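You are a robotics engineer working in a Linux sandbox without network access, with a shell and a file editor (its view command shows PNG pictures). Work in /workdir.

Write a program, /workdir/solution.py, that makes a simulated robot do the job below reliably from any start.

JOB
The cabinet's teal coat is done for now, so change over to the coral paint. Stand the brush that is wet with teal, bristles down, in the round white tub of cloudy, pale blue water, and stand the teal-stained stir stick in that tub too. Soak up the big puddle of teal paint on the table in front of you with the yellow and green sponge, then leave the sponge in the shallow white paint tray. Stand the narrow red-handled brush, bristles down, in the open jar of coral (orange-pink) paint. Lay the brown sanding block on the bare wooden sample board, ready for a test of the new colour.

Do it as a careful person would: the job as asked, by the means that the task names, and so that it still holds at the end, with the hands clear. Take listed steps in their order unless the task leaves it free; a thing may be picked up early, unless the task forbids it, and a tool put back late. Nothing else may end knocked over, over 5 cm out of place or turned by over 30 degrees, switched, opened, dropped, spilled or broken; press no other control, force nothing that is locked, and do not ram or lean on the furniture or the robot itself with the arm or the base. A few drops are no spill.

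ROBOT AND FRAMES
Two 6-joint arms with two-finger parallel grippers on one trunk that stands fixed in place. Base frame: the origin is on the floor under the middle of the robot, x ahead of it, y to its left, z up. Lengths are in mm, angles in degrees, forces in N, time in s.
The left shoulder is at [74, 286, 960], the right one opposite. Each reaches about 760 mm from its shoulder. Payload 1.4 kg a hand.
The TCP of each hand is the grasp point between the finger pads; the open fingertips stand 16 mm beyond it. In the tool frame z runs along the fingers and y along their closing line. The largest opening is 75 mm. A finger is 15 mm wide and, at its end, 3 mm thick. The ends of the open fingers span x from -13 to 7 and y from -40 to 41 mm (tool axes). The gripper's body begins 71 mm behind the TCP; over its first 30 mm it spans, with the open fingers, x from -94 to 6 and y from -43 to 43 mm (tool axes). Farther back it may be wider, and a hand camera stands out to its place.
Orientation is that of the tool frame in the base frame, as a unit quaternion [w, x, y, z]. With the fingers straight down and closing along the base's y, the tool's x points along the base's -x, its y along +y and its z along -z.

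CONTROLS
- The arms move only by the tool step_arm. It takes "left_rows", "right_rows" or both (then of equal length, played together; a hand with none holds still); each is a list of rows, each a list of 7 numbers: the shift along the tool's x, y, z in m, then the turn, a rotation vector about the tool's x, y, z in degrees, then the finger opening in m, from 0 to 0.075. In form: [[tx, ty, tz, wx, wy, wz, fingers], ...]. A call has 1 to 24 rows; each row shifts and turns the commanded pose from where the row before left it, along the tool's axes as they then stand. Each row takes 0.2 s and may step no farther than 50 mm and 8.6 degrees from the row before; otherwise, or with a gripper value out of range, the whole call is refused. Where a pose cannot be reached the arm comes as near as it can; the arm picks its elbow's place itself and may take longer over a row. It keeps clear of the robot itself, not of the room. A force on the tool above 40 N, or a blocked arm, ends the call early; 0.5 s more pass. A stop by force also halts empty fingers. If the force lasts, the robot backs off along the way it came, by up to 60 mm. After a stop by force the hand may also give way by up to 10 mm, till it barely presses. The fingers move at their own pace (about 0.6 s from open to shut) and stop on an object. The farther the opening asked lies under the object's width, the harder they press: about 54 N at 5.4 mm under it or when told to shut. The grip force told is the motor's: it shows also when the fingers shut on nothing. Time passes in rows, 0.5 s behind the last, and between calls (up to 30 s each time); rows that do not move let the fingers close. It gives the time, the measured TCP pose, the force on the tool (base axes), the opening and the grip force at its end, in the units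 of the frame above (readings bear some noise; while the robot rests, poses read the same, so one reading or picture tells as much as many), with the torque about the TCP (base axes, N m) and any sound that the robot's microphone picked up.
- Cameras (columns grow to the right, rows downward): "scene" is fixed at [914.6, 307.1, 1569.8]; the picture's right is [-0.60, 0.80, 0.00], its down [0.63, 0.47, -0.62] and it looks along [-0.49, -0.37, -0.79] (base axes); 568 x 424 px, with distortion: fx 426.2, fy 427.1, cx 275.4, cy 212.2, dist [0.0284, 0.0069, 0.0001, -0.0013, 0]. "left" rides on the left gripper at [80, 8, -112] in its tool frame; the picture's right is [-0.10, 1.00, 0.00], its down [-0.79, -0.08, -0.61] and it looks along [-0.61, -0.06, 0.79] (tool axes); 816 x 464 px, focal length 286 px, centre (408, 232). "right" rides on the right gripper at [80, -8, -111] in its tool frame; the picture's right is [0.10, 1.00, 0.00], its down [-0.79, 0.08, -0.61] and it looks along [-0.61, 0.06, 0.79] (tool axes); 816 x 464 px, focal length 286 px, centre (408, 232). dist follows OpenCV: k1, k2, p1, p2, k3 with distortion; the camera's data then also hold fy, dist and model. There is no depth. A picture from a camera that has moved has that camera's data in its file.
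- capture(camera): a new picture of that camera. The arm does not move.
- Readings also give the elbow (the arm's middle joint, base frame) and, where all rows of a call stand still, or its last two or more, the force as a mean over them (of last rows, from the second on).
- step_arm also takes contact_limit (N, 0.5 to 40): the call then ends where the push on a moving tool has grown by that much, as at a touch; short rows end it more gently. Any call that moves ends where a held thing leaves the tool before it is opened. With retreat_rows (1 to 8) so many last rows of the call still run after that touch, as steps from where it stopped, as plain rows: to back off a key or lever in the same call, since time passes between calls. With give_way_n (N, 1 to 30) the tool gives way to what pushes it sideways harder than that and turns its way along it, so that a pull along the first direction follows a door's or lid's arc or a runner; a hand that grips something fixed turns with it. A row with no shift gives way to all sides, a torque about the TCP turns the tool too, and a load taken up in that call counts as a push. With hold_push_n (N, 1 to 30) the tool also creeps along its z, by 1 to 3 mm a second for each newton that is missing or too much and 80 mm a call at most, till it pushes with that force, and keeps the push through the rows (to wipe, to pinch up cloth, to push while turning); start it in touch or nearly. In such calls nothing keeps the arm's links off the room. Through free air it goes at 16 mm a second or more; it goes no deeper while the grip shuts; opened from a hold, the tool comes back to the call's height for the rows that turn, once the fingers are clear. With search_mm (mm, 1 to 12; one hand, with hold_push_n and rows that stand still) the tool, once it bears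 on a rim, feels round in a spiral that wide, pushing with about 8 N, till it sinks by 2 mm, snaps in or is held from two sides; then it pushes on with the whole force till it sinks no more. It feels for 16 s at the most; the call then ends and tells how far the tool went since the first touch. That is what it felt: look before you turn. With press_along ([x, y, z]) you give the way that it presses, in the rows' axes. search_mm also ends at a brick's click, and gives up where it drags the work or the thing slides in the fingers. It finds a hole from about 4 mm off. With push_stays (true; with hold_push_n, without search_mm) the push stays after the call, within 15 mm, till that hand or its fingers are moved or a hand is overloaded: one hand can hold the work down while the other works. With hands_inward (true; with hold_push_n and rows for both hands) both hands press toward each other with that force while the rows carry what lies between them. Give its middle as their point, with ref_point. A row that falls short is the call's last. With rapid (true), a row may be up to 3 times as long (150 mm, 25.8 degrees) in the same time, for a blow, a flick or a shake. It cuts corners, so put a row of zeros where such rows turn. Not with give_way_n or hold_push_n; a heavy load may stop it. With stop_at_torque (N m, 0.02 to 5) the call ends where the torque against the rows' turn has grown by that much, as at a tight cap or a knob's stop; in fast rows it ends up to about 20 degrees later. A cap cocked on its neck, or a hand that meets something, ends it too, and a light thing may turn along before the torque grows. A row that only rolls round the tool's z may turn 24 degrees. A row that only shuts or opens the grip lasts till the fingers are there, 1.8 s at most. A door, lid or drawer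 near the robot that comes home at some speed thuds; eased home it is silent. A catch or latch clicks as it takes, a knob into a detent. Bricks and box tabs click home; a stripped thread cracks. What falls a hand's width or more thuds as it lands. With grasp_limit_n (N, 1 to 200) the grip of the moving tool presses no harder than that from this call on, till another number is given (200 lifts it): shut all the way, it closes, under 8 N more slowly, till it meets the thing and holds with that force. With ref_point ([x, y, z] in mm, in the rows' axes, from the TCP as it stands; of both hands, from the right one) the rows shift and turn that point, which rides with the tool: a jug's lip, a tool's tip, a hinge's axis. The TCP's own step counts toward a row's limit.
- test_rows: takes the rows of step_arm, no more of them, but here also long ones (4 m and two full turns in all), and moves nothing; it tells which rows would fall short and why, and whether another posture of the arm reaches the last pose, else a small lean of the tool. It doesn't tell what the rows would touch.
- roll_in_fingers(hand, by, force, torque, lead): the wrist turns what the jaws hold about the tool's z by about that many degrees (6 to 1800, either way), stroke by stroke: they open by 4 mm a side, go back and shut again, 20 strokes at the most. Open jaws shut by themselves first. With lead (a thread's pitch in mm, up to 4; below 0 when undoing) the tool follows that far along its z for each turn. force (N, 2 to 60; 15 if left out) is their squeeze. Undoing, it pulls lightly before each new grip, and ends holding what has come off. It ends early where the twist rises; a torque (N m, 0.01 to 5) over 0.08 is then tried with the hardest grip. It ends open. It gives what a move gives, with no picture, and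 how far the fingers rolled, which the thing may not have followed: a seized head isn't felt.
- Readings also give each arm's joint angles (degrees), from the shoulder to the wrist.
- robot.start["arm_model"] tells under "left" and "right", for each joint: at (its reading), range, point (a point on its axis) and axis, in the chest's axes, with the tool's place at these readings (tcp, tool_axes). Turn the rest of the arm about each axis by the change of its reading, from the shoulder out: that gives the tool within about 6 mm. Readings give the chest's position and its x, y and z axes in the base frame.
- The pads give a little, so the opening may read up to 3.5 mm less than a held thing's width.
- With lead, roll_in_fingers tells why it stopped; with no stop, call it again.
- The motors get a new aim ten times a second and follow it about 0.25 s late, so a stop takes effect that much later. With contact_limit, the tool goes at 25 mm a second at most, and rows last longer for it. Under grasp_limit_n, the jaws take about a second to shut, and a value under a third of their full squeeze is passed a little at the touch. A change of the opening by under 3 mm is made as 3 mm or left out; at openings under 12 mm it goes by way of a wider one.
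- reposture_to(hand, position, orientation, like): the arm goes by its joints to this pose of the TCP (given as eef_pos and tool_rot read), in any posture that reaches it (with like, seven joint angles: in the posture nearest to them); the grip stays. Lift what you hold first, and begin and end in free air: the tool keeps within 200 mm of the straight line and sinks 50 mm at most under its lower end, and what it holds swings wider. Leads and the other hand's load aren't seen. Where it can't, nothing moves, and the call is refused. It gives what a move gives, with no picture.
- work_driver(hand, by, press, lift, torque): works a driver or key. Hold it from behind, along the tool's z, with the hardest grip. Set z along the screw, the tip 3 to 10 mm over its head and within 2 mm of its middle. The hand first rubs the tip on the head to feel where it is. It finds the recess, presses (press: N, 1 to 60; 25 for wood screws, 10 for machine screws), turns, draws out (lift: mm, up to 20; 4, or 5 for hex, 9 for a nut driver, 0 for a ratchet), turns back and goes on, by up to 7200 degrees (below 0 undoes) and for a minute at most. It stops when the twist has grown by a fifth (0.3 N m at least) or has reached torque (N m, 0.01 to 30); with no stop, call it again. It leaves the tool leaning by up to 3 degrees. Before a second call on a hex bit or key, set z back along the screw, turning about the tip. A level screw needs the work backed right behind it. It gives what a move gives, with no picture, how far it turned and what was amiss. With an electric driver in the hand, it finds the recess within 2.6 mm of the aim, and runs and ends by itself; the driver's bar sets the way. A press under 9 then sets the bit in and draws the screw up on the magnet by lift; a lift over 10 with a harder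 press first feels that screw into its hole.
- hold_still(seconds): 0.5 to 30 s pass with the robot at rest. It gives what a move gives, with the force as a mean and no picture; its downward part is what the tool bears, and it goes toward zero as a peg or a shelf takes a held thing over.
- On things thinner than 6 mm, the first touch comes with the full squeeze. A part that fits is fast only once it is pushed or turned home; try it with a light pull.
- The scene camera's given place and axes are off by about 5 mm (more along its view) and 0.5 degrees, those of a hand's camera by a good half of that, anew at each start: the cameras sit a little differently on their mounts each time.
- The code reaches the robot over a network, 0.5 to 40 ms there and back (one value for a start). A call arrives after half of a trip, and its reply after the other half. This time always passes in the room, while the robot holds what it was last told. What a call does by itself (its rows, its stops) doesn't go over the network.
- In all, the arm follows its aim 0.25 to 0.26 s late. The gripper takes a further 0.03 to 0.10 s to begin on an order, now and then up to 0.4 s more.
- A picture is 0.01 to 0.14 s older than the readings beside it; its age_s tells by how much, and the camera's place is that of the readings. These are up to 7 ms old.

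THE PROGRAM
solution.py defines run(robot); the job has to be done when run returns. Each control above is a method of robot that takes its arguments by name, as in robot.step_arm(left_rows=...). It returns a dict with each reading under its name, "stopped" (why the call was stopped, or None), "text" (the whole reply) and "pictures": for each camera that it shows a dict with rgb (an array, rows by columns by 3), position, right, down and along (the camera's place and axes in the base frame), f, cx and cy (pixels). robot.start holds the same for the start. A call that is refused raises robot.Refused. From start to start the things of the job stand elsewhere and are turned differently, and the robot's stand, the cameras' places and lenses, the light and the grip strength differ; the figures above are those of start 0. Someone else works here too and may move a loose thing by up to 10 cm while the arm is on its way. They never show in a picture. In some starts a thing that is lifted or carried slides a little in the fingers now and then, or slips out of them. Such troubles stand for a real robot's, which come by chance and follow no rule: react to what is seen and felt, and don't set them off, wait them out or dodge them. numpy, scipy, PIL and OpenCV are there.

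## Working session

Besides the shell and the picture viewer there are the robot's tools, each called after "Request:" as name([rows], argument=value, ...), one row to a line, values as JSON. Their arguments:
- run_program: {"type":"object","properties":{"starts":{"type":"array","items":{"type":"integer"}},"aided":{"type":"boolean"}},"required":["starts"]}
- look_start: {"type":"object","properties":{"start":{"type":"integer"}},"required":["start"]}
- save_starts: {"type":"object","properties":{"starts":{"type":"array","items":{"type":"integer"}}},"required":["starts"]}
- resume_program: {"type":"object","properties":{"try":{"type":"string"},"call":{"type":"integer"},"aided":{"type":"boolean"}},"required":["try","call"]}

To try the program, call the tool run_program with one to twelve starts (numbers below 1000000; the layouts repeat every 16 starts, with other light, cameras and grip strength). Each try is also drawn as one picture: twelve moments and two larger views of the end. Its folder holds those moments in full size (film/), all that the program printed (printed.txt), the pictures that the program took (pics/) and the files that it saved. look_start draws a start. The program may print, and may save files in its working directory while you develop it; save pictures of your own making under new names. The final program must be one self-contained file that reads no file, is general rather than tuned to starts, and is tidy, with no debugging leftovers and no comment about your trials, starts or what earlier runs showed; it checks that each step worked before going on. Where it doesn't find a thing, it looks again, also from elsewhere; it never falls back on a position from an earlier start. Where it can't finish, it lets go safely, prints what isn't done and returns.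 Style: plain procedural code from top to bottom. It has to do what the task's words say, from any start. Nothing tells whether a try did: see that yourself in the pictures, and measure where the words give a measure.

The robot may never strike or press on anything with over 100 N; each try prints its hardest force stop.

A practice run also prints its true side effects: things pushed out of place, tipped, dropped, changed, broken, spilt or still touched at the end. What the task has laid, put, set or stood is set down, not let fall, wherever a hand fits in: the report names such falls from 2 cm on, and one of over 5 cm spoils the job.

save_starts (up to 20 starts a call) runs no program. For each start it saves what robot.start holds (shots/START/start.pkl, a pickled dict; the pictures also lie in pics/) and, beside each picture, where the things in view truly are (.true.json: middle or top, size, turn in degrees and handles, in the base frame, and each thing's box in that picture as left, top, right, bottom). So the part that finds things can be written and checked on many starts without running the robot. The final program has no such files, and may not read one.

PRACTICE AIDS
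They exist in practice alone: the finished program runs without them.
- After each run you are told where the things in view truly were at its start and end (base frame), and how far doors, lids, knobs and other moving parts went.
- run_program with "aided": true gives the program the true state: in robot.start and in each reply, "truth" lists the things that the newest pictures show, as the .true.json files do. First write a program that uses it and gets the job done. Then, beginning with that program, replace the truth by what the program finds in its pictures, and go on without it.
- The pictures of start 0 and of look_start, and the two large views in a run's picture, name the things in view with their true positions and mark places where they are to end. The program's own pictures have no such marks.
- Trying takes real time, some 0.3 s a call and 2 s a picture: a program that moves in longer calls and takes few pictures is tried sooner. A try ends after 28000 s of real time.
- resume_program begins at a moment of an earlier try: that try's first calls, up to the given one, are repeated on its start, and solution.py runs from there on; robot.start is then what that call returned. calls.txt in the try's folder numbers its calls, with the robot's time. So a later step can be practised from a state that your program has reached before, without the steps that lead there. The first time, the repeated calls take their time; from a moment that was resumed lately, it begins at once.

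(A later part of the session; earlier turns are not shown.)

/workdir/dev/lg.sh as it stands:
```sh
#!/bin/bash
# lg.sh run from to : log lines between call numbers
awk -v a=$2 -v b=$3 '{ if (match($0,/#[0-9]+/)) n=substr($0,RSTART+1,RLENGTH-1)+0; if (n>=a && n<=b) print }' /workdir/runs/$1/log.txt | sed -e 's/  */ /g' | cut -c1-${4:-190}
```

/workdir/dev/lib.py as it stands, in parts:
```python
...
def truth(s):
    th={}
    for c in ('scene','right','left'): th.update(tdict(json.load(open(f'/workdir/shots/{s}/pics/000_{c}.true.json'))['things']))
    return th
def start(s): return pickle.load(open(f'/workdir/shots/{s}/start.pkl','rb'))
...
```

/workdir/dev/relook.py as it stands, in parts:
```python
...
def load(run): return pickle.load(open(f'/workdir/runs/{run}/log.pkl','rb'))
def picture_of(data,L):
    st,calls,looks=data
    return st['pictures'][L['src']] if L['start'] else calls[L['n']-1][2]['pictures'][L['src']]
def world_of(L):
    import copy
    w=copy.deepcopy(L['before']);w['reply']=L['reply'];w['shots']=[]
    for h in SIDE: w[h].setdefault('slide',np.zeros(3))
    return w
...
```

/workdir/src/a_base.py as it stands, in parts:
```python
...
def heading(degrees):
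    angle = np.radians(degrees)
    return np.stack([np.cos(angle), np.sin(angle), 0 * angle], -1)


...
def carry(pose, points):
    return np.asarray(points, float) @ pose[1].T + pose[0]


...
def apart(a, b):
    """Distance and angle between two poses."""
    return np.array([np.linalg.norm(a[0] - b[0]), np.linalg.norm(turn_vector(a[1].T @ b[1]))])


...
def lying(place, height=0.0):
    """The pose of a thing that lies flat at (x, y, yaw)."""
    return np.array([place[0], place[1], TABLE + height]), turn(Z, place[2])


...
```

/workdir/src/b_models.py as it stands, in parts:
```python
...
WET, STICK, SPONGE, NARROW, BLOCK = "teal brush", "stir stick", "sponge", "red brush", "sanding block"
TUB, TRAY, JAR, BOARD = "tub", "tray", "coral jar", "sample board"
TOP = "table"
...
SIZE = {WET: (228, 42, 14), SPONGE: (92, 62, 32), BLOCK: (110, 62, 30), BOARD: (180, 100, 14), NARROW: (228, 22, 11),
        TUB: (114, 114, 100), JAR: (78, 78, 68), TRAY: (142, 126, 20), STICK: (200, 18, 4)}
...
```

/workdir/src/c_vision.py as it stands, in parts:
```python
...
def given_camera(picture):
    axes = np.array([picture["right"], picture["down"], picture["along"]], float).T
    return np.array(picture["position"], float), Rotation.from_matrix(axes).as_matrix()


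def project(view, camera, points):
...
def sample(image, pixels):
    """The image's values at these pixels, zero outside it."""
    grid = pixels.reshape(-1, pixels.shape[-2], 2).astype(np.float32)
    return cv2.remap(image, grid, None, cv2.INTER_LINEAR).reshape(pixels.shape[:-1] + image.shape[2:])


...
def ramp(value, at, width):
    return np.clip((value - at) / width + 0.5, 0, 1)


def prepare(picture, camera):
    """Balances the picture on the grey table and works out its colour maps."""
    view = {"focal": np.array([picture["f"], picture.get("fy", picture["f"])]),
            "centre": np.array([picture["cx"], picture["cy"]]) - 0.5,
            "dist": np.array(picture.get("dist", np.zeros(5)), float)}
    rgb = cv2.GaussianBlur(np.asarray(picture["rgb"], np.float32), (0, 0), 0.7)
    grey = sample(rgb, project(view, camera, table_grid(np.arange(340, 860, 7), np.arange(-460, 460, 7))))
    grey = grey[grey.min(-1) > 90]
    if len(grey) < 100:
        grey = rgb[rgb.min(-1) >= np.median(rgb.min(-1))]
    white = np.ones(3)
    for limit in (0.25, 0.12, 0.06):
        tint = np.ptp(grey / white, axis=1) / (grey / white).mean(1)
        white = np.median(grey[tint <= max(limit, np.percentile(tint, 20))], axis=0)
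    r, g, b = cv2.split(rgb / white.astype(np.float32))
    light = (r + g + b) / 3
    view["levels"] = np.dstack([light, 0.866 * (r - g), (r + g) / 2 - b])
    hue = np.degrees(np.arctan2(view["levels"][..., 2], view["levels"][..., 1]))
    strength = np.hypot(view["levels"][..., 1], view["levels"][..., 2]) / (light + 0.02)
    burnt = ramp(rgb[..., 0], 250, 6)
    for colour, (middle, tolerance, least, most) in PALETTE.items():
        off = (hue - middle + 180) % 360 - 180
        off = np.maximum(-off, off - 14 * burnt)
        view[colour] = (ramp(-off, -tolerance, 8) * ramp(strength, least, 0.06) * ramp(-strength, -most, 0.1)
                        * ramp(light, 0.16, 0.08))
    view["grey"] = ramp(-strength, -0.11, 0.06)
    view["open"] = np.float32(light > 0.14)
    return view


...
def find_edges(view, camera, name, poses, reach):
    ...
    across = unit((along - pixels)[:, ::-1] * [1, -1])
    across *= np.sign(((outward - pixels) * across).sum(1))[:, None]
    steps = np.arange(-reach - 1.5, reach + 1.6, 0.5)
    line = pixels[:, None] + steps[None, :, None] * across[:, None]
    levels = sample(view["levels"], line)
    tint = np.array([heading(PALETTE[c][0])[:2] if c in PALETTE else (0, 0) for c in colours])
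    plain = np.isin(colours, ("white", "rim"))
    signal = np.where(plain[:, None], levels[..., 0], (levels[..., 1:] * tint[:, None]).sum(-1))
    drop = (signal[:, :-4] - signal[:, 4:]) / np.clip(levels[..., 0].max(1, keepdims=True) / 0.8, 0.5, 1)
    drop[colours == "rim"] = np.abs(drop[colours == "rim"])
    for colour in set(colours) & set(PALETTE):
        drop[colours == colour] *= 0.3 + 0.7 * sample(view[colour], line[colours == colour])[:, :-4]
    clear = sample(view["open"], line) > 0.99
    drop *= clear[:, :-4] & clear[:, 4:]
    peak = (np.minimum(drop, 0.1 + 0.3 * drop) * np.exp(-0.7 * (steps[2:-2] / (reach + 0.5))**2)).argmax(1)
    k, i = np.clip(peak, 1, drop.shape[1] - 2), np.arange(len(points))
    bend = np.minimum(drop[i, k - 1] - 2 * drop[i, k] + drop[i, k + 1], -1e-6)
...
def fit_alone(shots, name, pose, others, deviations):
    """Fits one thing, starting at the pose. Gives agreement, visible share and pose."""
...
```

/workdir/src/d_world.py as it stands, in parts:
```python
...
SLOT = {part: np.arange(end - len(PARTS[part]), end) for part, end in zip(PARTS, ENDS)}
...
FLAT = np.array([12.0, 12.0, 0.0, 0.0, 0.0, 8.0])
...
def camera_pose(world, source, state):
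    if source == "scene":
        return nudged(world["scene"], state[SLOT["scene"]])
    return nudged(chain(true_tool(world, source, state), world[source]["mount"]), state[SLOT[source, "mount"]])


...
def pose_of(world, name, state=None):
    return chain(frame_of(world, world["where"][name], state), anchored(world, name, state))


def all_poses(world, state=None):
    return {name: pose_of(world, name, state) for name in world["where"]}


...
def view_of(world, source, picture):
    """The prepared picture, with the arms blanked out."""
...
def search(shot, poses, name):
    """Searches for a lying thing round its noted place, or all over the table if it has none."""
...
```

```bash
cd /workdir; for r in 0 1 2 3 10 14; do echo "== $r"; grep -A2 suspects runs/014_start$r/log.txt | grep -v '^--' | awk '/suspects/{s=$2" "$3" "$4" | "$5} /look/{src=$4; n=$1} /~/{print n,src,s,$0}' | sed -e 's/  */ /g' | cut -c1-170; done; dev/lg.sh 014_start1 243 250
```

```text
== 0
#39 scene 0.88+0.90/0.4 y-150 0.79+0.94/0.4 | y-149 ~ teal brush EST tub c[583, -106, 811] yaw -150 tilt 129 TRUE c[582, -112, 813] yaw -150.0 tilt 48 z [723.0, 902.0]
#44 scene 0.82+0.73/0.6 y-150 0.77+0.84/0.6 | y-149 ~ teal brush EST tub c[590, -103, 816] yaw -149 tilt 46 TRUE c[582, -112, 813] yaw -150.0 tilt 48 z [723.0, 902.0]
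#77 scene 0.72+0.74/0.9 y134 0.66+0.64/0.7 | y136 ~ stir stick EST tub c[584, -153, 813] yaw 134 tilt 122 TRUE c[583, -164, 813] yaw 132.0 tilt 62 z [724.0, 903.0]
#82 left 0.69+0.81/0.6 y-152 0.65+0.73/0.5 | y-143 ~ teal brush EST tub c[588, -101, 815] yaw -152 tilt 135 TRUE c[583, -112, 814] yaw -151.0 tilt 47 z [726.0, 903.0]
#83 scene 0.62+0.73/1.7 y134 0.50+0.62/2.0 | y135 ~ stir stick EST tub c[585, -155, 811] yaw 134 tilt 61 TRUE c[583, -164, 813] yaw 132.0 tilt 62 z [724.0, 903.0]
#167 scene 1.11+1.00/1.3 y89 1.06+1.00/1.3 | y89 ~ red brush EST coral jar c[405, -78, 811] yaw 89 tilt 134 TRUE c[404, -80, 811] yaw 87.0 tilt 46 z [725.0, 897.0]
#172 scene 1.06+0.99/2.0 y89 1.00+1.00/2.0 | y89 ~ red brush EST coral jar c[405, -78, 812] yaw 89 tilt 130 TRUE c[404, -80, 811] yaw 87.0 tilt 46 z [725.0, 897.0]
== 1
#38 scene 0.94+0.85/0.8 y156 0.93+0.84/0.7 | y151 ~ teal brush EST tub c[690, -73, 816] yaw 156 tilt 103 TRUE c[695, -62, 819] yaw 162.0 tilt 44 z [736.0, 903.0]
#43 scene 0.93+0.81/1.6 y158 0.91+0.80/1.6 | y155 ~ teal brush EST tub c[690, -72, 815] yaw 155 tilt 47 TRUE c[695, -62, 819] yaw 162.0 tilt 44 z [736.0, 903.0]
#105 scene 0.59+0.24/0.5 y84 0.58+0.58/0.9 | y48 ~ stir stick EST tub c[631, -102, 813] yaw 48 tilt 124 TRUE c[639, -91, 811] yaw 49.0 tilt 121 z [724.0, 898.0]
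#110 left 0.77+0.68/1.2 y157 0.77+0.62/1.1 | y151 ~ teal brush EST tub c[691, -76, 820] yaw 157 tilt 45 TRUE c[695, -62, 820] yaw 162.0 tilt 43 z [737.0, 903.0]
#111 scene 0.48+0.60/1.4 y36 0.47+0.18/0.8 | y103 ~ stir stick EST tub c[640, -109, 815] yaw 36 tilt 57 TRUE c[639, -91, 811] yaw 49.0 tilt 121 z [724.0, 898.0]
#198 scene 1.06+0.95/0.6 y103 0.97+0.96/0.7 | y103 ~ red brush EST coral jar c[507, 9, 808] yaw 103 tilt 130 TRUE c[508, 18, 810] yaw 105.0 tilt 45 z [726.0, 895.0]
#203 scene 1.01+0.94/0.7 y103 0.87+0.97/0.7 | y103 ~ red brush EST coral jar c[509, 3, 810] yaw 103 tilt 133 TRUE c[508, 18, 810] yaw 105.0 tilt 45 z [726.0, 895.0]
== 2
#44 scene 0.95+0.83/0.8 y126 0.91+0.92/0.8 | y126 ~ teal brush EST tub c[715, -42, 812] yaw 126 tilt 43 TRUE c[710, -56, 822] yaw 129.0 tilt 42 z [739.0, 905.0]
#49 scene 0.93+0.75/0.8 y122 0.88+0.72/0.8 | y118 ~ teal brush EST tub c[715, -43, 815] yaw 128 tilt 115 TRUE c[710, -56, 822] yaw 129.0 tilt 42 z [739.0, 905.0]
#80 scene 0.55+0.67/0.8 y9 0.51+0.22/1.0 | y-116 ~ stir stick EST tub c[650, -44, 809] yaw 9 tilt 55 TRUE c[645, -49, 809] yaw 8.0 tilt 123 z [724.0, 893.0]
#85 left 0.78+0.62/1.0 y122 0.73+0.57/1.5 | y134 ~ teal brush EST tub c[717, -43, 815] yaw 122 tilt 43 TRUE c[709, -57, 821] yaw 130.0 tilt 42 z [739.0, 903.0]
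#86 scene 0.44+0.59/1.5 y9 0.36+0.46/1.4 | y-1 ~ stir stick EST tub c[649, -45, 809] yaw 9 tilt 71 TRUE c[645, -49, 809] yaw 8.0 tilt 123 z [724.0, 893.0]
#183 scene 1.07+0.95/0.7 y97 0.89+0.89/0.7 | y97 ~ red brush EST coral jar c[523, -21, 811] yaw 97 tilt 135 TRUE c[521, -25, 811] yaw 97.0 tilt 45 z [726.0, 895.0]
#188 scene 0.91+0.94/0.7 y97 0.90+0.90/0.7 | y98 ~ red brush EST coral jar c[522, -19, 812] yaw 97 tilt 131 TRUE c[521, -25, 811] yaw 97.0 tilt 45 z [726.0, 895.0]
== 3
#37 scene 0.89+0.82/0.4 y148 0.86+0.90/0.4 | y145 ~ teal brush EST tub c[693, -84, 813] yaw 145 tilt 45 TRUE c[688, -94, 822] yaw 158.0 tilt 41 z [742.0, 902.0]
#42 scene 0.89+0.75/0.8 y157 0.87+0.71/0.8 | y152 ~ teal brush EST tub c[691, -89, 817] yaw 157 tilt 139 TRUE c[688, -93, 821] yaw 159.0 tilt 42 z [739.0, 903.0]
#76 scene 0.73+0.71/1.0 y69 0.59+0.60/1.1 | y69 ~ stir stick EST tub c[642, -122, 811] yaw 69 tilt 123 TRUE c[638, -121, 810] yaw 69.0 tilt 123 z [724.0, 895.0]
#81 left 0.73+0.29/1.0 y154 0.69+0.19/0.9 | y157 ~ teal brush EST tub c[692, -91, 817] yaw 157 tilt 139 TRUE c[688, -92, 821] yaw 160.0 tilt 43 z [738.0, 903.0]
#82 scene 0.62+0.77/1.7 y69 0.54+0.56/1.9 | y73 ~ stir stick EST tub c[642, -122, 811] yaw 69 tilt 123 TRUE c[638, -121, 810] yaw 69.0 tilt 123 z [724.0, 895.0]
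#164 scene 1.01+0.97/0.6 y106 0.93+0.80/0.5 | y106 ~ red brush EST coral jar c[683, 48, 812] yaw 106 tilt 57 TRUE c[680, 44, 812] yaw 105.0 tilt 43 z [730.0, 893.0]
#169 scene 1.04+0.95/0.9 y105 0.88+0.87/0.8 | y104 ~ red brush EST coral jar c[685, 44, 813] yaw 105 tilt 136 TRUE c[680, 44, 812] yaw 105.0 tilt 43 z [730.0, 893.0]
== 10
#48 scene 0.85+0.75/0.9 y-30 0.74+0.69/1.0 | y-30 ~ teal brush EST tub c[679, -68, 824] yaw -30 tilt 83 TRUE c[673, -76, 824] yaw -30.0 tilt 91 z [724.0, 923.0]
#54 scene 0.71+0.78/1.5 y-29 0.68+0.71/1.6 | y-25 ~ teal brush EST tub c[680, -67, 823] yaw -29 tilt 86 TRUE c[673, -76, 824] yaw -30.0 tilt 91 z [724.0, 923.0]
#121 scene 0.83+0.57/1.0 y48 0.82+0.68/0.9 | y38 ~ stir stick EST tub c[683, -117, 815] yaw 38 tilt 110 TRUE c[672, -122, 812] yaw 35.0 tilt 120 z [724.0, 900.0]
#126 left 0.60+0.51/1.2 y-31 0.59+0.31/1.3 | y-52 ~ teal brush EST tub c[679, -68, 823] yaw -31 tilt 83 TRUE c[673, -75, 824] yaw -30.0 tilt 92 z [725.0, 923.0]
#127 scene 0.69+0.41/2.0 y60 0.68+0.58/1.8 | y42 ~ stir stick EST tub c[682, -115, 814] yaw 42 tilt 107 TRUE c[672, -122, 812] yaw 35.0 tilt 120 z [724.0, 900.0]
#225 scene 0.88+0.77/1.1 y14 0.82+0.92/1.0 | y13 ~ red brush EST coral jar c[639, 17, 824] yaw 13 tilt 91 TRUE c[638, 9, 820] yaw 12.0 tilt 91 z [724.0, 916.0]
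#231 scene 0.85+0.93/1.7 y12 0.79+0.91/1.6 | y15 ~ red brush EST coral jar c[643, 18, 818] yaw 12 tilt 83 TRUE c[638, 9, 820] yaw 12.0 tilt 91 z [724.0, 916.0]
== 14
#35 scene 0.82+0.56/0.8 y-68 0.76+0.53/0.7 | y-54 ~ teal brush EST tub c[692, -10, 820] yaw -68 tilt 135 TRUE c[703, -1, 819] yaw -66.0 tilt 44 z [734.0, 903.0]
#40 scene 0.71+0.47/1.4 y-68 0.67+0.45/1.2 | y-64 ~ teal brush EST tub c[691, -7, 822] yaw -68 tilt 135 TRUE c[703, -1, 819] yaw -66.0 tilt 44 z [734.0, 903.0]
#111 scene 0.64+0.75/0.9 y44 0.58+0.27/0.9 | y-140 ~ stir stick EST tub c[669, -71, 811] yaw 44 tilt 121 TRUE c[680, -59, 811] yaw 46.0 tilt 121 z [724.0, 897.0]
#116 left 0.64+0.27/1.3 y-69 0.63+0.25/1.3 | y-74 ~ teal brush EST tub c[690, -9, 822] yaw -68 tilt 135 TRUE c[703, 1, 820] yaw -66.0 tilt 43 z [737.0, 903.0]
#117 scene 0.51+0.62/1.8 y45 0.45+0.41/1.8 | y43 ~ stir stick EST tub c[669, -71, 811] yaw 45 tilt 58 TRUE c[680, -59, 811] yaw 46.0 tilt 121 z [724.0, 897.0]
#210 scene 1.06+0.97/0.7 y84 1.03+0.84/0.7 | y87 ~ red brush EST coral jar c[568, -112, 809] yaw 84 tilt 56 TRUE c[582, -102, 810] yaw 87.0 tilt 45 z [726.0, 895.0]
#215 scene 0.94+0.94/0.7 y85 0.83+0.90/0.7 | y85 ~ red brush EST coral jar c[567, -109, 811] yaw 85 tilt 56 TRUE c[582, -102, 810] yaw 87.0 tilt 45 z [726.0, 895.0]
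 #243 t429 look scene spoe 1.00/1.0 sank 0.54/1.0 samd 1.00/0.9 tubb 0.89/0.6 corr 0.82/1.0 tray 0.99/0.9
 ~ sanding block EST sample board c[658, 103, 749] yaw 175 tilt 0 TRUE c[672, 151, 749] yaw -2.0 tilt 0 z [734.0, 764.0]
 #243 t429 locate sanding block -> True
 #244 t429 look scene spoe 1.00/1.0 sank 0.52/1.0 samd 1.00/0.8 tubb 0.89/0.6 corr 0.85/1.0 tray 0.99/0.9
 ~ sample board EST table c[683, 129, 727] yaw -5 tilt 0 TRUE c[676, 150, 727] yaw 178.0 tilt 0 z [720.0, 734.0]
 #244 t429 locate sample board -> True
 #244 t429 plan sanding block -> ('sanding block', 'sample board', 'left')
 #246 t438 travel left to [626. 123. 861.] err [ 1.7 -1.7 3. ] 0.6deg op 75
 search sanding block -> (array([676., 130., 749.]), 176) TRUE c[672, 151, 749] yaw -2.0 tilt 0 z [734.0, 764.0]
 #247 t438 look left spoe 0.00/0.1 sank 0.69/0.8 samd 1.00/0.5 tubb 0.88/0.7
 ~ sanding block EST sample board c[680, 129, 749] yaw 176 tilt 0 TRUE c[672, 151, 749] yaw -2.0 tilt 0 z [734.0, 764.0]
 !!SETBACK #247 take the sanding block needs another grasp
 #248 t441 line left to [624. 120. 955.] err [-2.2 -1. -6.3] 0.7deg op 75
#249 t442 withdraw -> None
```

```bash
cd /workdir; for r in 0 1 2 3 10 14; do echo "== $r"; grep -hE 'track|SLIDE|take ' runs/014_start$r/log.txt | sed -e 's/  */ /g' -e 's/ track //' | awk '/take/{printf "\n%s %s: ",$5,$6;next}{printf "%s;",$0}' | cut -c1-260; echo; done; dev/lg.sh 014_start3 172 192 150
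```

```text
== 0
1.00 [0. 0. 0.];0.75 [ 0. 0.1 -0.2];
teal brush: 0.66 [ 0.2 -0.6 -0. ];0.70 [ 0.4 -1.1 0.6];1.00 [0. 0. 0.];0.95 [-0.1 0.1 0.3];
stir stick: 0.89 [-0. 0.2 0.1];0.89 [-0.1 0.3 0.2];1.00 [0. 0. 0.];0.70 [-0.2 3.1 -0.4];
sponge grasp: 0.65 [-0.7 3.6 -0.7];0.71 [-1.4 6.1 0.3];0.68 [-1.6 7.2 1.5];0.64 [-1.3 6.5 1.3];1.00 [0. 0. 0.];0.95 [ 0. 0.2 -0.1];
red brush: 0.85 [-0.2 -0.2 0.3];0.85 [-0. -0.4 0.2];1.00 [0. 0. 0.];0.72 [0. 0. 0.];
sanding block: 0.64 [-0. 0.4 0.2];0.77 [-0.3 0.2 -0.2];

== 1
1.00 [0. 0. 0.];0.88 [-0.2 0.4 -0.2];
teal brush: 0.57 [-0.2 0.6 -0.7];0.57 [-0.2 0.7 -0.9];1.00 [0. 0. 0.];0.96 [-0.1 0.4 0.2];
sponge grasp: 0.84 [-0.5 1. -0.5];0.89 [-0.5 1. -0.4];1.00 [0. 0. 0.];0.96 [ 0.1 0.1 -0.5];
stir stick: 0.74 [-0.1 0.9 -0.4];0.70 [-0.2 1.3 -0.7];1.00 [0. 0. 0.];0.71 [ 0.6 3.2 -1. ];
sponge grasp: 0.67 [0.8 5.7 1.2];0.67 [ 0.2 3.5 -1.3];0.77 [ 0.6 3.4 -0.8];0.70 [ 0.2 3.5 -1.2];1.00 [0. 0. 0.];0.91 [-0.2 0.9 -0.4];
red brush: 0.78 [-0.1 0.4 -0.4];0.74 [-0.1 0.3 -0.7];1.00 [0. 0. 0.];0.68 [0. 0.2 0.1];
sanding block: 0.54 [1.2 1.9 2.2];0.76 [0. 0.4 0.2];
sanding block: 

== 2

teal brush: 1.00 [0. 0. 0.];0.91 [-0.2 0.4 -0.4];
teal brush: 0.71 [ 0.2 -0.2 -0.2];0.71 [ 0.3 -0.5 0.1];1.00 [0. 0. 0.];0.98 [-0. 0.1 0.1];
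stir stick: 0.79 [-0.2 0.3 0.6];0.77 [-0.2 0.3 0.8];
sponge isn't: 
sponge isn't: 
sponge isn't: 
sponge isn't: 
sponge isn't: 
sponge isn't: 
sponge isn't: 
sponge isn't: 1.00 [0. 0. 0.];0.94 [-0.2 0.7 -0.2];
red brush: 0.85 [-0.2 0.1 -0.3];0.85 [-0.2 -0.1 -0. ];1.00 [0. 0. 0.];0.96 [-0. 0. 0.1];
sanding block: 0.82 [ 0.1 -0.5 -0.2];0.85 [ 0.3 -0.4 0.2];

== 3
1.00 [0. 0. 0.];0.77 [-0.3 0.6 -0.3];
teal brush: 0.63 [-0.3 0.8 -0.5];0.65 [-0.3 0.8 -0.5];1.00 [0. 0. 0.];0.97 [-0.2 0.1 0.4];
stir stick: 0.76 [-0.1 0.6 -0.4];0.76 [-0.1 0.7 -0.2];1.00 [0. 0. 0.];0.72 [ 0.2 3.1 -1. ];
sponge grasp: 0.58 [ 0.1 1.7 -2. ];0.63 [ 0.1 3.3 -1. ];0.75 [ 0.1 3.6 -0.6];0.63 [ 0.3 3.1 -0.7];1.00 [0. 0. 0.];0.91 [ 0. 0.4 -0.3];
red brush: 0.84 [-0.2 0.3 -0.2];0.87 [-0.1 0.3 -0.3];1.00 [0. 0. 0.];0.97 [0. 0. 0.];
sanding block:  !!SLIDE 0.81 [ 3.9 5.2 -3.2];0.87 [ 3.9 5.2 -3.2];

== 10

teal brush: 1.00 [0. 0. 0.];0.91 [-0.2 0.5 -0.3];
teal brush: 0.47 [-0.5 1.2 -0.9];0.51 [-0.5 1.2 -0.7];1.00 [0. 0. 0.];0.97 [0. 0. 0.];
stir stick: 0.94 [ 0.1 -0.2 0.1];0.96 [ 0.1 -0.2 0.1];1.00 [0. 0. 0.];0.96 [-0.1 -0.1 0.5];
stir stick: 0.71 [-0.3 0.1 0.9];0.71 [-0.2 -0.1 0.7];
sponge isn't: 
sponge isn't: 
sponge isn't: 
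sponge isn't: 
sponge isn't: 
sponge isn't: 
sponge isn't: 
sponge isn't: 1.00 [0. 0. 0.];0.97 [-0. 0.2 -0.2];
red brush: 0.66 [ 0.4 0. -0.7];0.66 [ 0.8 -0.9 -0.1];1.00 [0. 0. 0.];0.95 [-0.2 0.3 0. ];
sanding block: 0.69 [-0.3 0.5 -0.4];0.77 [-0.2 0.1 -0.4];

== 14
1.00 [0. 0. 0.];0.83 [-0.1 0.2 -0. ];
teal brush: 0.58 [ 0.1 -0.5 -0.1];0.54 [ 0.4 -0.7 -0.1];1.00 [0. 0. 0.];0.79 [ 0.8 2.1 -0.5];
sponge grasp: 0.77 [ 0.3 2.2 -0.9];0.74 [ 0.3 2.6 -0.8];1.00 [0. 0. 0.];0.96 [-0.1 0.2 0.1];
stir stick: 0.79 [-0.1 0.5 -0.1];0.80 [-0.1 0.5 -0.1];1.00 [0. 0. 0.];0.71 [ 0.4 2.6 -1.2];
sponge grasp: 0.75 [ 0.3 2.8 -0.9];0.76 [ 0.1 3. -1.1];0.76 [ 0.1 3. -1.1];0.75 [ 0.1 3. -1.1];0.70 [ 0.4 2.8 -0.8];0.60 [ 0.5 2.1 -1. ];1.00 [0. 0. 0.];0.96 [-0. 0.3 -0.1];
red brush: 0.85 [ 0.5 -0.4 -0.4];0.85 [ 0.5 -0.6 -0.2];1.00 [0. 0. 0.];0.70 [ 0.1 -0.2 -0.1];
sanding block: 0.58 [0.3 0.1 0.4];0.61 [0.2 0.3 0.4];

 #173 t316 travel left to [473. 231. 847.] err [ 2.3 0.3 -0. ] 0.3deg op 75
 #174 t316 look left sank 1.00/0.7 samd 0.89/0.4 corr 1.00/0.8 tray 0.92/0.2
 ~ sanding block EST table c[474, 230, 735] yaw 92 tilt 0 TRUE c[469, 227, 735] yaw 92.0 tilt 0 z [720.0, 750.0]
 #175 t319 line left to [474. 230. 782.] err [-1.2 -1.7 -0.6] 0.2deg op 75
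 #176 t319 look left sank 1.00/0.9 samd 1.00/0.4 corr 1.00/0.7 tray 0.33/0.1
 ~ sanding block EST table c[474, 230, 735] yaw 92 tilt 0 TRUE c[469, 227, 735] yaw 92.0 tilt 0 z [720.0, 750.0]
 #177 t321 line left to [474. 230. 782.] err [-0.5 1.6 -1.6] 0.3deg op 75
 #180 t324 settle left to [474. 230. 782.] err [ 0.1 -0.7 -0.7] 0.2deg op 75
 #181 t326 line left to [474. 230. 742.] err [-3.2 1.1 -2. ] 0.7deg op 75
 #183 t328 settle left 2 to [474. 230. 742.] err [-2.6 0.9 -1.1] 0.6deg op 75
 #184 t330 set_grip left 0.0 -> 61.0 56N
 track 1.00 [0. 0. 0.]
 #186 t331 look left samd 1.00/0.4 corr 0.85/0.7
 ~ sanding block EST left c[472, 229, 735] yaw 91 tilt 0 TRUE c[467, 227, 735] yaw 92.0 tilt 0 z [720.0, 750.0]
 #187 t334 line left to [474. 230. 802.] err [-1. 1. -3.2] 0.5deg op 61
 track 0.97 [0. 0. 0.]
 #188 t334 look left samd 1.00/0.4 corr 1.00/0.8
 ~ sanding block EST left c[473, 230, 792] yaw 92 tilt 1 TRUE c[468, 228, 792] yaw 92.0 tilt 0 z [777.0, 807.0]
 #189 t334 look scene spoe 0.79/1.0 sank 1.00/0.6 samd 1.00/0.9 tubb 0.70/0.6 corr 0.95/1.0 tray 0.97/1.0
 #189 t334 take left sanding block grasp [-0. 0. 21.9] [-4.7 0. -8.8]
 #191 t342 travel left to [637. 263. 804.] err [ 1.3 -0.3 0.1] 0.3deg op 61
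 !!SLIDE 0.81 [ 3.9 5.2 -3.2]
 #192 t342 look left samd 1.00/0.1 tubb 0.92/0.2 corr 0.76/0.8
 ~ sanding block EST left c[638, 261, 796] yaw 176 tilt 4 TRUE c[634, 258, 793] yaw 177.0 tilt 4 z [775.0, 812.0]
```

```bash
cd /workdir; export OMP_NUM_THREADS=1; dev/lg.sh 014_start1 232 243 170; grep -h -B1 '~ sanding block EST sample' runs/014_start{0,2,3,10,14}/log.txt | sed 's/  */ /g' | cut -c1-150; cat > dev/t1.py <<'P'
import sys
sys.argv=['x'];__name__='x'
exec(open('/workdir/dev/relook.py').read())
ims=[]
for r in (0,1,2,3,10,14):
    data=load('014_start%d'%r);L=[l for l in data[2] if l['src']=='scene'][-1];w=world_of(L);pic=picture_of(data,L)
    view=view_of(w,'scene',pic);cam=camera_pose(w,'scene',w['mean']);u=project(view,cam,pose_of(w,BOARD)[0]).astype(int)
    def crop(a): 
        a=cv2.copyMakeBorder(a,60,60,60,60,0);return cv2.resize(a[u[1]+10:u[1]+110,u[0]:u[0]+120],None,fx=2,fy=2,interpolation=cv2.INTER_CUBIC)
    lv=view['levels'];g=lambda a:cv2.cvtColor(np.uint8(np.clip(a,0,1)*255),cv2.COLOR_GRAY2BGR)
    ims.append(np.vstack([crop(pic['rgb'][:,:,::-1].copy()),crop(g(view['cork'])),crop(g(view['wood'])),crop(g(lv[...,1:]@heading(62)[:2]*1.5)),crop(g(lv[...,0]*.9))]))
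cv2.imwrite('dev/v.png',np.hstack(ims))
P
python dev/t1.py
```

```text
 #233 t413 settle left 2 to [684. 130. 762.] err [-1.6 0.4 -1.9] 0.4deg op 61
 #234 t414 line left to [684. 130. 751.] err [-0.4 -0.3 2.8] 0.2deg op 61
 #235 t416 set_grip left 75.0 -> 75.0 0N
 #236 t418 line left to [684. 130. 814.] err [-1.7 1.3 -5.3] 0.4deg op 75
 #237 t418 look left sank 0.62/0.8 samd 0.98/0.5 tubb 0.61/0.3
 search sanding block -> (array([658., 103., 749.]), 174) TRUE c[672, 151, 749] yaw -2.0 tilt 0 z [734.0, 764.0]
 #238 t418 look scene spoe 1.00/1.0 sank 0.55/0.6 samd 1.00/0.5 tubb 0.89/0.6 corr 0.80/1.0 tray 1.00/1.0
 ~ sanding block EST sample board c[658, 102, 749] yaw 175 tilt 0 TRUE c[672, 151, 749] yaw -2.0 tilt 0 z [734.0, 764.0]
 #238 t418 put left sample board 
 #240 t429 travel left to [ 230. 470. 1000.] err [-0.9 -1.7 -0.1] 0.4deg op 75
 #241 t429 look left sank 0.00/1.0 samd 0.84/0.7 corr 1.00/0.4
 #242 t429 look scene spoe 1.00/1.0 sank 0.52/1.0 samd 1.00/0.8 tubb 0.89/0.6 corr 0.80/1.0 tray 0.99/0.9
 ~ sanding block EST sample board c[658, 102, 749] yaw 175 tilt 0 TRUE c[672, 151, 749] yaw -2.0 tilt 0 z [734.0, 764.0]
 #242 t429 locate sanding block -> True
#242 t429 advance sanding block EST sample board c[658, 102, 749] yaw 175 tilt 0 TRUE c[672, 151, 749] yaw -2.0 tilt 0 z [734.0, 764.0]
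 #243 t429 look scene spoe 1.00/1.0 sank 0.54/1.0 samd 1.00/0.9 tubb 0.89/0.6 corr 0.82/1.0 tray 0.99/0.9
 ~ sanding block EST sample board c[658, 103, 749] yaw 175 tilt 0 TRUE c[672, 151, 749] yaw -2.0 tilt 0 z [734.0, 764.0]
 #243 t429 locate sanding block -> True
 #204 t364 look scene spoe 1.00/1.0 sank 0.49/1.0 samd 0.98/0.4 tubb 0.80/0.6 corr 1.00/0.8 tray 0.97/1.0
 ~ sanding block EST sample board c[702, 177, 749] yaw 23 tilt 0 TRUE c[671, 205, 749] yaw 141.0 tilt 0 z [734.0, 764.0]
--
 #208 t371 look scene spoe 1.00/1.0 sank 0.49/1.0 samd 0.92/0.6 tubb 0.80/0.6 corr 1.00/0.8 tray 0.98/1.0
 ~ sanding block EST sample board c[702, 178, 749] yaw 23 tilt 0 TRUE c[671, 205, 749] yaw 141.0 tilt 0 z [734.0, 764.0]
--
 #221 t358 look scene sank 1.00/0.5 samd 1.00/0.6 tubb 0.79/0.6 corr 1.00/1.0 tray 1.00/0.9
 ~ sanding block EST sample board c[761, 228, 749] yaw 9 tilt 0 TRUE c[762, 216, 749] yaw -171.0 tilt 0 z [734.0, 764.0]
--
 #225 t369 look scene sank 0.94/0.7 samd 1.00/0.6 tubb 0.83/0.6 corr 1.00/1.0 tray 1.00/0.9
 ~ sanding block EST sample board c[761, 228, 749] yaw 9 tilt 0 TRUE c[762, 216, 749] yaw -171.0 tilt 0 z [734.0, 764.0]
--
 #204 t355 look scene spoe 0.79/1.0 sank 0.60/0.6 samd 1.00/0.5 tubb 0.72/0.6 corr 0.95/1.0 tray 0.96/1.0
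 ~ sanding block EST sample board c[637, 265, 749] yaw 177 tilt 0 TRUE c[632, 262, 749] yaw 178.0 tilt 0 z [734.0, 764.0]
--
 #207 t362 look scene spoe 0.78/1.0 sank 0.74/0.7 samd 1.00/0.7 tubb 0.72/0.6 corr 0.95/1.0 tray 0.94/1.0
 ~ sanding block EST sample board c[637, 265, 749] yaw 177 tilt 0 TRUE c[632, 262, 749] yaw 178.0 tilt 0 z [734.0, 764.0]
--
 #264 t428 look scene sank 0.65/1.0 samd 1.00/0.9 tubb 0.96/0.6 corr 0.74/1.0 tray 1.00/1.0
 ~ sanding block EST sample board c[744, 236, 749] yaw 167 tilt 0 TRUE c[744, 221, 749] yaw 167.0 tilt 0 z [734.0, 764.0]
--
 #268 t436 look scene sank 0.57/1.0 samd 1.00/0.9 tubb 0.96/0.6 corr 0.74/1.0 tray 1.00/1.0
 ~ sanding block EST sample board c[745, 236, 749] yaw 167 tilt 0 TRUE c[744, 221, 749] yaw 167.0 tilt 0 z [734.0, 764.0]
--
 #247 t437 look scene spoe 0.96/1.0 sank 0.48/0.3 samd 1.00/0.6 tubb 0.75/0.6 corr 1.00/0.9 tray 0.93/0.8
 ~ sanding block EST sample board c[693, 244, 749] yaw -160 tilt 0 TRUE c[697, 252, 749] yaw 20.0 tilt 0 z [734.0, 764.0]
--
 #251 t445 look scene spoe 0.97/1.0 sank 0.55/0.4 samd 1.00/0.6 tubb 0.78/0.6 corr 1.00/0.9 tray 0.92/0.8
 ~ sanding block EST sample board c[693, 244, 749] yaw -160 tilt 0 TRUE c[697, 252, 749] yaw 20.0 tilt 0 z [734.0, 764.0]
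```

View /workdir/dev/v.png

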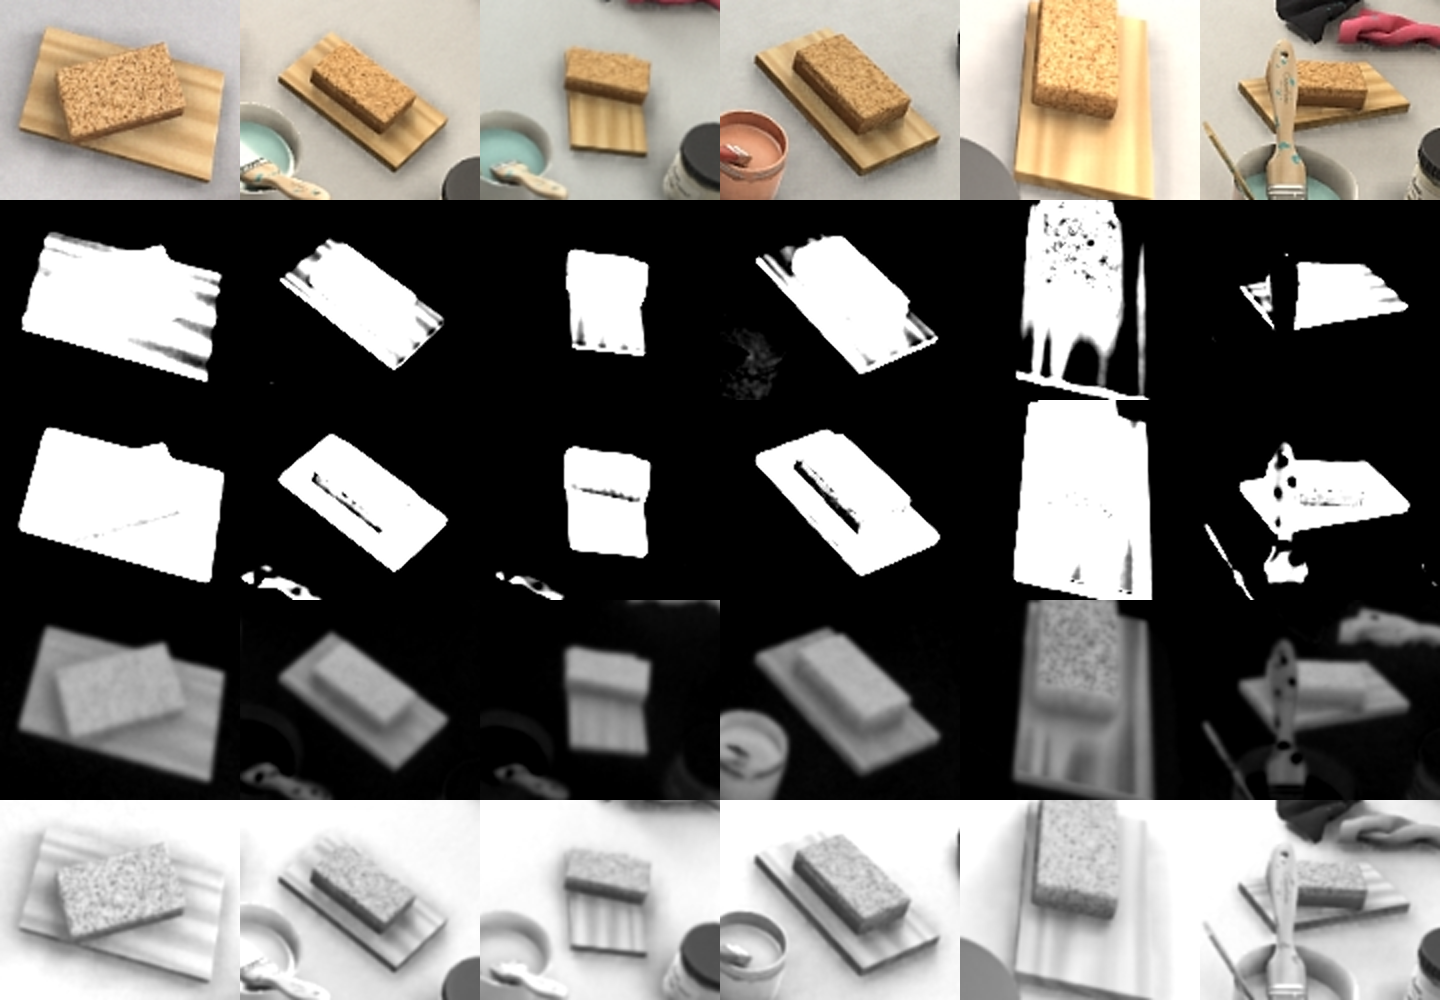

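```bash
cd /workdir; export OMP_NUM_THREADS=1; cat > dev/t2.py <<'P'
exec(open('/workdir/dev/lib.py').read())
for s in range(0,76,3):
    st=start(s);T=truth(s);pic=st['pictures']['scene'];cam=given_camera(pic);v=prepare(pic,cam);o=[]
    for n,(a,b) in ((BLOCK,(35,15)),(BOARD,(70,32))):
        P=carry(lying(T[n],SIZE[n][2]),[(x,y,0) for x in np.linspace(-a,a,15) for y in np.linspace(-b,b,9)])
        lv=sample(v['levels'],project(v,cam,P)[None])[0];red=lv[:,1]/(lv[:,0]+.02);hue=np.degrees(np.arctan2(lv[:,2],lv[:,1]))
        o.append('red %s hue %s L %.2f'%(np.percentile(red*100,(5,50,95)).round(),np.percentile(hue,(5,50,95)).round(),np.median(lv[:,0])))
    print(s,*o)
P
python dev/t2.py
```

```text
0 red [22. 24. 26.] hue [62. 62. 63.] L 0.86 red [12. 16. 20.] hue [65. 67. 70.] L 1.01
3 red [22. 23. 25.] hue [62. 63. 63.] L 0.92 red [10. 13. 17.] hue [65. 67. 70.] L 1.09
6 red [21. 23. 24.] hue [62. 63. 63.] L 0.96 red [10. 12. 15.] hue [65. 67. 69.] L 1.16
9 red [ 2. 21. 24.] hue [54. 63. 64.] L 0.91 red [ 4. 14. 18.] hue [64. 67. 71.] L 1.01
12 red [21. 23. 25.] hue [62. 63. 63.] L 0.91 red [11. 15. 18.] hue [65. 67. 71.] L 1.04
15 red [21. 23. 27.] hue [62. 63. 63.] L 0.91 red [11. 15. 19.] hue [65. 67. 70.] L 1.06
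18 red [21. 22. 23.] hue [62. 63. 63.] L 0.92 red [12. 15. 19.] hue [66. 68. 70.] L 1.01
21 red [21. 23. 24.] hue [62. 63. 64.] L 0.85 red [ 7. 13. 18.] hue [66. 69. 76.] L 0.96
24 red [21. 23. 25.] hue [62. 63. 64.] L 0.94 red [12. 15. 19.] hue [65. 67. 69.] L 1.04
27 red [21. 23. 24.] hue [62. 63. 64.] L 0.87 red [10. 12. 15.] hue [65. 68. 71.] L 1.04
30 red [20. 22. 25.] hue [62. 63. 64.] L 0.95 red [12. 17. 20.] hue [65. 67. 70.] L 0.98
33 red [21. 23. 25.] hue [62. 63. 64.] L 0.91 red [12. 15. 19.] hue [65. 66. 69.] L 1.03
36 red [21. 23. 25.] hue [62. 63. 63.] L 0.97 red [10. 14. 18.] hue [65. 68. 71.] L 1.12
39 red [22. 23. 25.] hue [62. 63. 63.] L 0.89 red [10. 15. 18.] hue [65. 67. 71.] L 1.03
42 red [21. 23. 25.] hue [62. 62. 63.] L 0.91 red [12. 17. 20.] hue [65. 67. 70.] L 0.97
45 red [19. 23. 26.] hue [61. 62. 63.] L 0.93 red [13. 16. 20.] hue [65. 67. 69.] L 1.06
48 red [14. 23. 25.] hue [62. 63. 63.] L 0.85 red [12. 15. 19.] hue [65. 67. 70.] L 0.98
51 red [22. 23. 25.] hue [62. 63. 63.] L 0.93 red [ 9. 12. 15.] hue [64. 67. 70.] L 1.11
54 red [20. 22. 24.] hue [62. 63. 64.] L 0.95 red [11. 15. 19.] hue [66. 68. 70.] L 1.05
57 red [17. 21. 24.] hue [63. 64. 67.] L 0.93 red [-0.  6. 13.] hue [70. 79. 91.] L 1.06
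60 red [20. 22. 24.] hue [63. 63. 64.] L 0.96 red [12. 15. 20.] hue [65. 67. 70.] L 1.09
63 red [22. 23. 25.] hue [62. 62. 63.] L 0.90 red [10. 13. 17.] hue [64. 66. 70.] L 1.09
66 red [18. 22. 24.] hue [62. 63. 63.] L 0.93 red [11. 14. 18.] hue [65. 67. 70.] L 1.03
69 red [22. 23. 25.] hue [62. 62. 63.] L 0.90 red [11. 15. 19.] hue [65. 67. 71.] L 1.02
72 red [21. 22. 24.] hue [62. 63. 63.] L 0.93 red [11. 14. 18.] hue [65. 67. 71.] L 1.04
75 red [21. 23. 24.] hue [62. 63. 64.] L 0.88 red [11. 14. 17.] hue [65. 68. 71.] L 1.04
```

```bash
cd /workdir; export OMP_NUM_THREADS=1; cat > dev/t1.py <<'P'
import sys
sys.argv=['x'];__name__='x'
exec(open('/workdir/dev/relook.py').read())
src=open('src/c_vision.py').read()
cases=[]
for r in (0,1,2,3,10,14):
    data=load('014_start%d'%r);Ls=[l for l in data[2] if l['before']['where'].get(BLOCK)==BOARD]
    t=[l for l in Ls if l['src']=='scene'][-1]['truth']
    first=Ls[0]
    for L in Ls[:4]:
        cases.append((r,L,picture_of(data,L),first))
    Ls=[l for l in data[2] if l['before']['where'].get(BLOCK)==TOP and BLOCK in l['wanted']]
    for L in Ls[:3]: cases.append((r,L,picture_of(data,L),None))
for variant in range(3):
    s=src
    if variant: s=s.replace('''    view["grey"] =''','''    view["cork"] *= 0.4 + 0.6 * ramp(view["levels"][..., 1] / (light + 0.02), 0.19, 0.04)\n    view["grey"] =''')
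    if variant==2: s=s.replace('''    drop = (signal''','''    signal[colours == "cork"] /= 0.3 + 0.7 * levels[colours == "cork", :, 0]\n    drop = (signal''')
    exec(s);print('variant',variant);last=None
    for r,L,pic,first in cases:
        w=world_of(L)
        w['mean']=L['after']['mean'].copy();w['anchor']=dict(L['after']['anchor'])
        if first: w['anchor'][BLOCK]=first['before']['anchor'][BLOCK];w['mean'][SLOT[BLOCK]]=0
        v=view_of(w,L['src'],pic);cam=camera_pose(w,L['src'],w['mean']);poses=all_poses(w);others={k:p for k,p in poses.items() if k!=BLOCK}
        a,vis,p=fit_alone([(v,cam)],BLOCK,poses[BLOCK],others,FLAT/2);q=search((v,cam),poses,BLOCK)
        if r!=last: print('\n',r,end=' ');last=r
        print('%s%s %.2f d%.0f s%s |'%('' if first else 'T',L['src'][0],a,apart(p,poses[BLOCK])[0],'-' if q is None else '%.0f'%apart(q,poses[BLOCK])[0]),end=' ')
    print()
P
python dev/t1.py
```

```text
variant 0

 0 l 0.67 d7 s8 | s 0.42 d4 s- | l 0.49 d7 s72 | s 0.58 d6 s58 | Ts 1.00 d0 s0 | Tl 1.00 d0 s28 | Tl 1.00 d0 s0 | 
 1 l 0.62 d6 s6 | s 0.73 d8 s36 | l 0.50 d4 s- | s 0.75 d5 s9 | Ts 1.00 d0 s0 | Tl 1.00 d0 s30 | Tl 1.00 d0 s0 | 
 2 l 0.74 d1 s9 | s 1.00 d1 s3 | l 0.43 d2 s41 | s 0.96 d3 s3 | Ts 1.00 d1 s1 | Tl 1.00 d0 s0 | Tl 0.96 d0 s0 | 
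 3 l 0.73 d2 s3 | s 0.55 d4 s13 | l 0.53 d4 s- | s 0.74 d2 s14 | Ts 1.00 d0 s0 | Tl 1.00 d0 s0 | Tl 1.00 d0 s1 | 
 10 l 0.81 d3 s16 | s 0.65 d2 s9 | l 0.65 d4 s29 | s 0.54 d3 s9 | Ts 1.00 d0 s0 | Tl 0.95 d1 s1 | Tl 0.97 d0 s0 | 
 14 l 0.69 d4 s- | s 0.45 d1 s40 | l 0.47 d1 s39 | s 0.55 d1 s40 | Ts 1.00 d0 s1 | Tl 1.00 d0 s0 | Tl 1.00 d0 s0 | 
variant 1

 0 l 0.67 d7 s8 | s 0.42 d4 s39 | l 0.50 d6 s8 | s 0.54 d5 s7 | Ts 1.00 d1 s1 | Tl 1.00 d0 s0 | Tl 1.00 d0 s0 | 
 1 l 0.62 d6 s6 | s 0.76 d8 s36 | l 0.50 d4 s- | s 0.77 d5 s6 | Ts 0.99 d0 s0 | Tl 1.00 d0 s0 | Tl 1.00 d0 s0 | 
 2 l 0.77 d1 s6 | s 1.00 d2 s3 | l 0.45 d2 s40 | s 0.96 d3 s3 | Ts 1.00 d0 s1 | Tl 1.00 d0 s0 | Tl 0.96 d0 s1 | 
 3 l 0.47 d2 s3 | s 0.60 d3 s14 | l 0.53 d4 s4 | s 0.78 d1 s1 | Ts 1.00 d1 s1 | Tl 1.00 d0 s0 | Tl 1.00 d0 s1 | 
 10 l 0.76 d3 s21 | s 0.66 d2 s2 | l 0.65 d4 s29 | s 0.55 d1 s75 | Ts 1.00 d1 s0 | Tl 0.95 d1 s1 | Tl 0.95 d0 s0 | 
 14 l 0.67 d3 s3 | s 0.45 d1 s39 | l 0.46 d0 s53 | s 0.58 d1 s39 | Ts 1.00 d1 s1 | Tl 1.00 d0 s0 | Tl 1.00 d0 s0 | 
variant 2

 0 l 0.78 d8 s8 | s 0.68 d6 s39 | l 0.81 d5 s6 | s 0.85 d6 s6 | Ts 1.00 d1 s1 | Tl 1.00 d0 s0 | Tl 1.00 d0 s0 | 
 1 l 0.68 d6 s6 | s 0.97 d5 s29 | l 0.73 d5 s5 | s 1.00 d5 s5 | Ts 1.00 d1 s1 | Tl 1.00 d0 s0 | Tl 1.00 d0 s0 | 
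 2 l 0.86 d2 s2 | s 1.00 d2 s4 | l 0.68 d2 s1 | s 1.00 d4 s4 | Ts 0.97 d1 s1 | Tl 1.00 d0 s0 | Tl 0.94 d0 s0 | 
 3 l 0.85 d2 s2 | s 1.00 d1 s1 | l 0.57 d0 s1 | s 0.98 d1 s1 | Ts 1.00 d1 s1 | Tl 1.00 d0 s0 | Tl 1.00 d0 s0 | 
 10 l 0.89 d3 s21 | s 0.91 d2 s5 | l 0.58 d1 s29 | s 0.80 d2 s74 | Ts 1.00 d0 s0 | Tl 0.88 d1 s1 | Tl 0.95 d0 s0 | 
 14 l 0.83 d3 s4 | s 1.00 d1 s39 | l 0.92 d1 s1 | s 0.94 d1 s39 | Ts 0.98 d1 s2 | Tl 1.00 d0 s0 | Tl 1.00 d0 s0 | 
```

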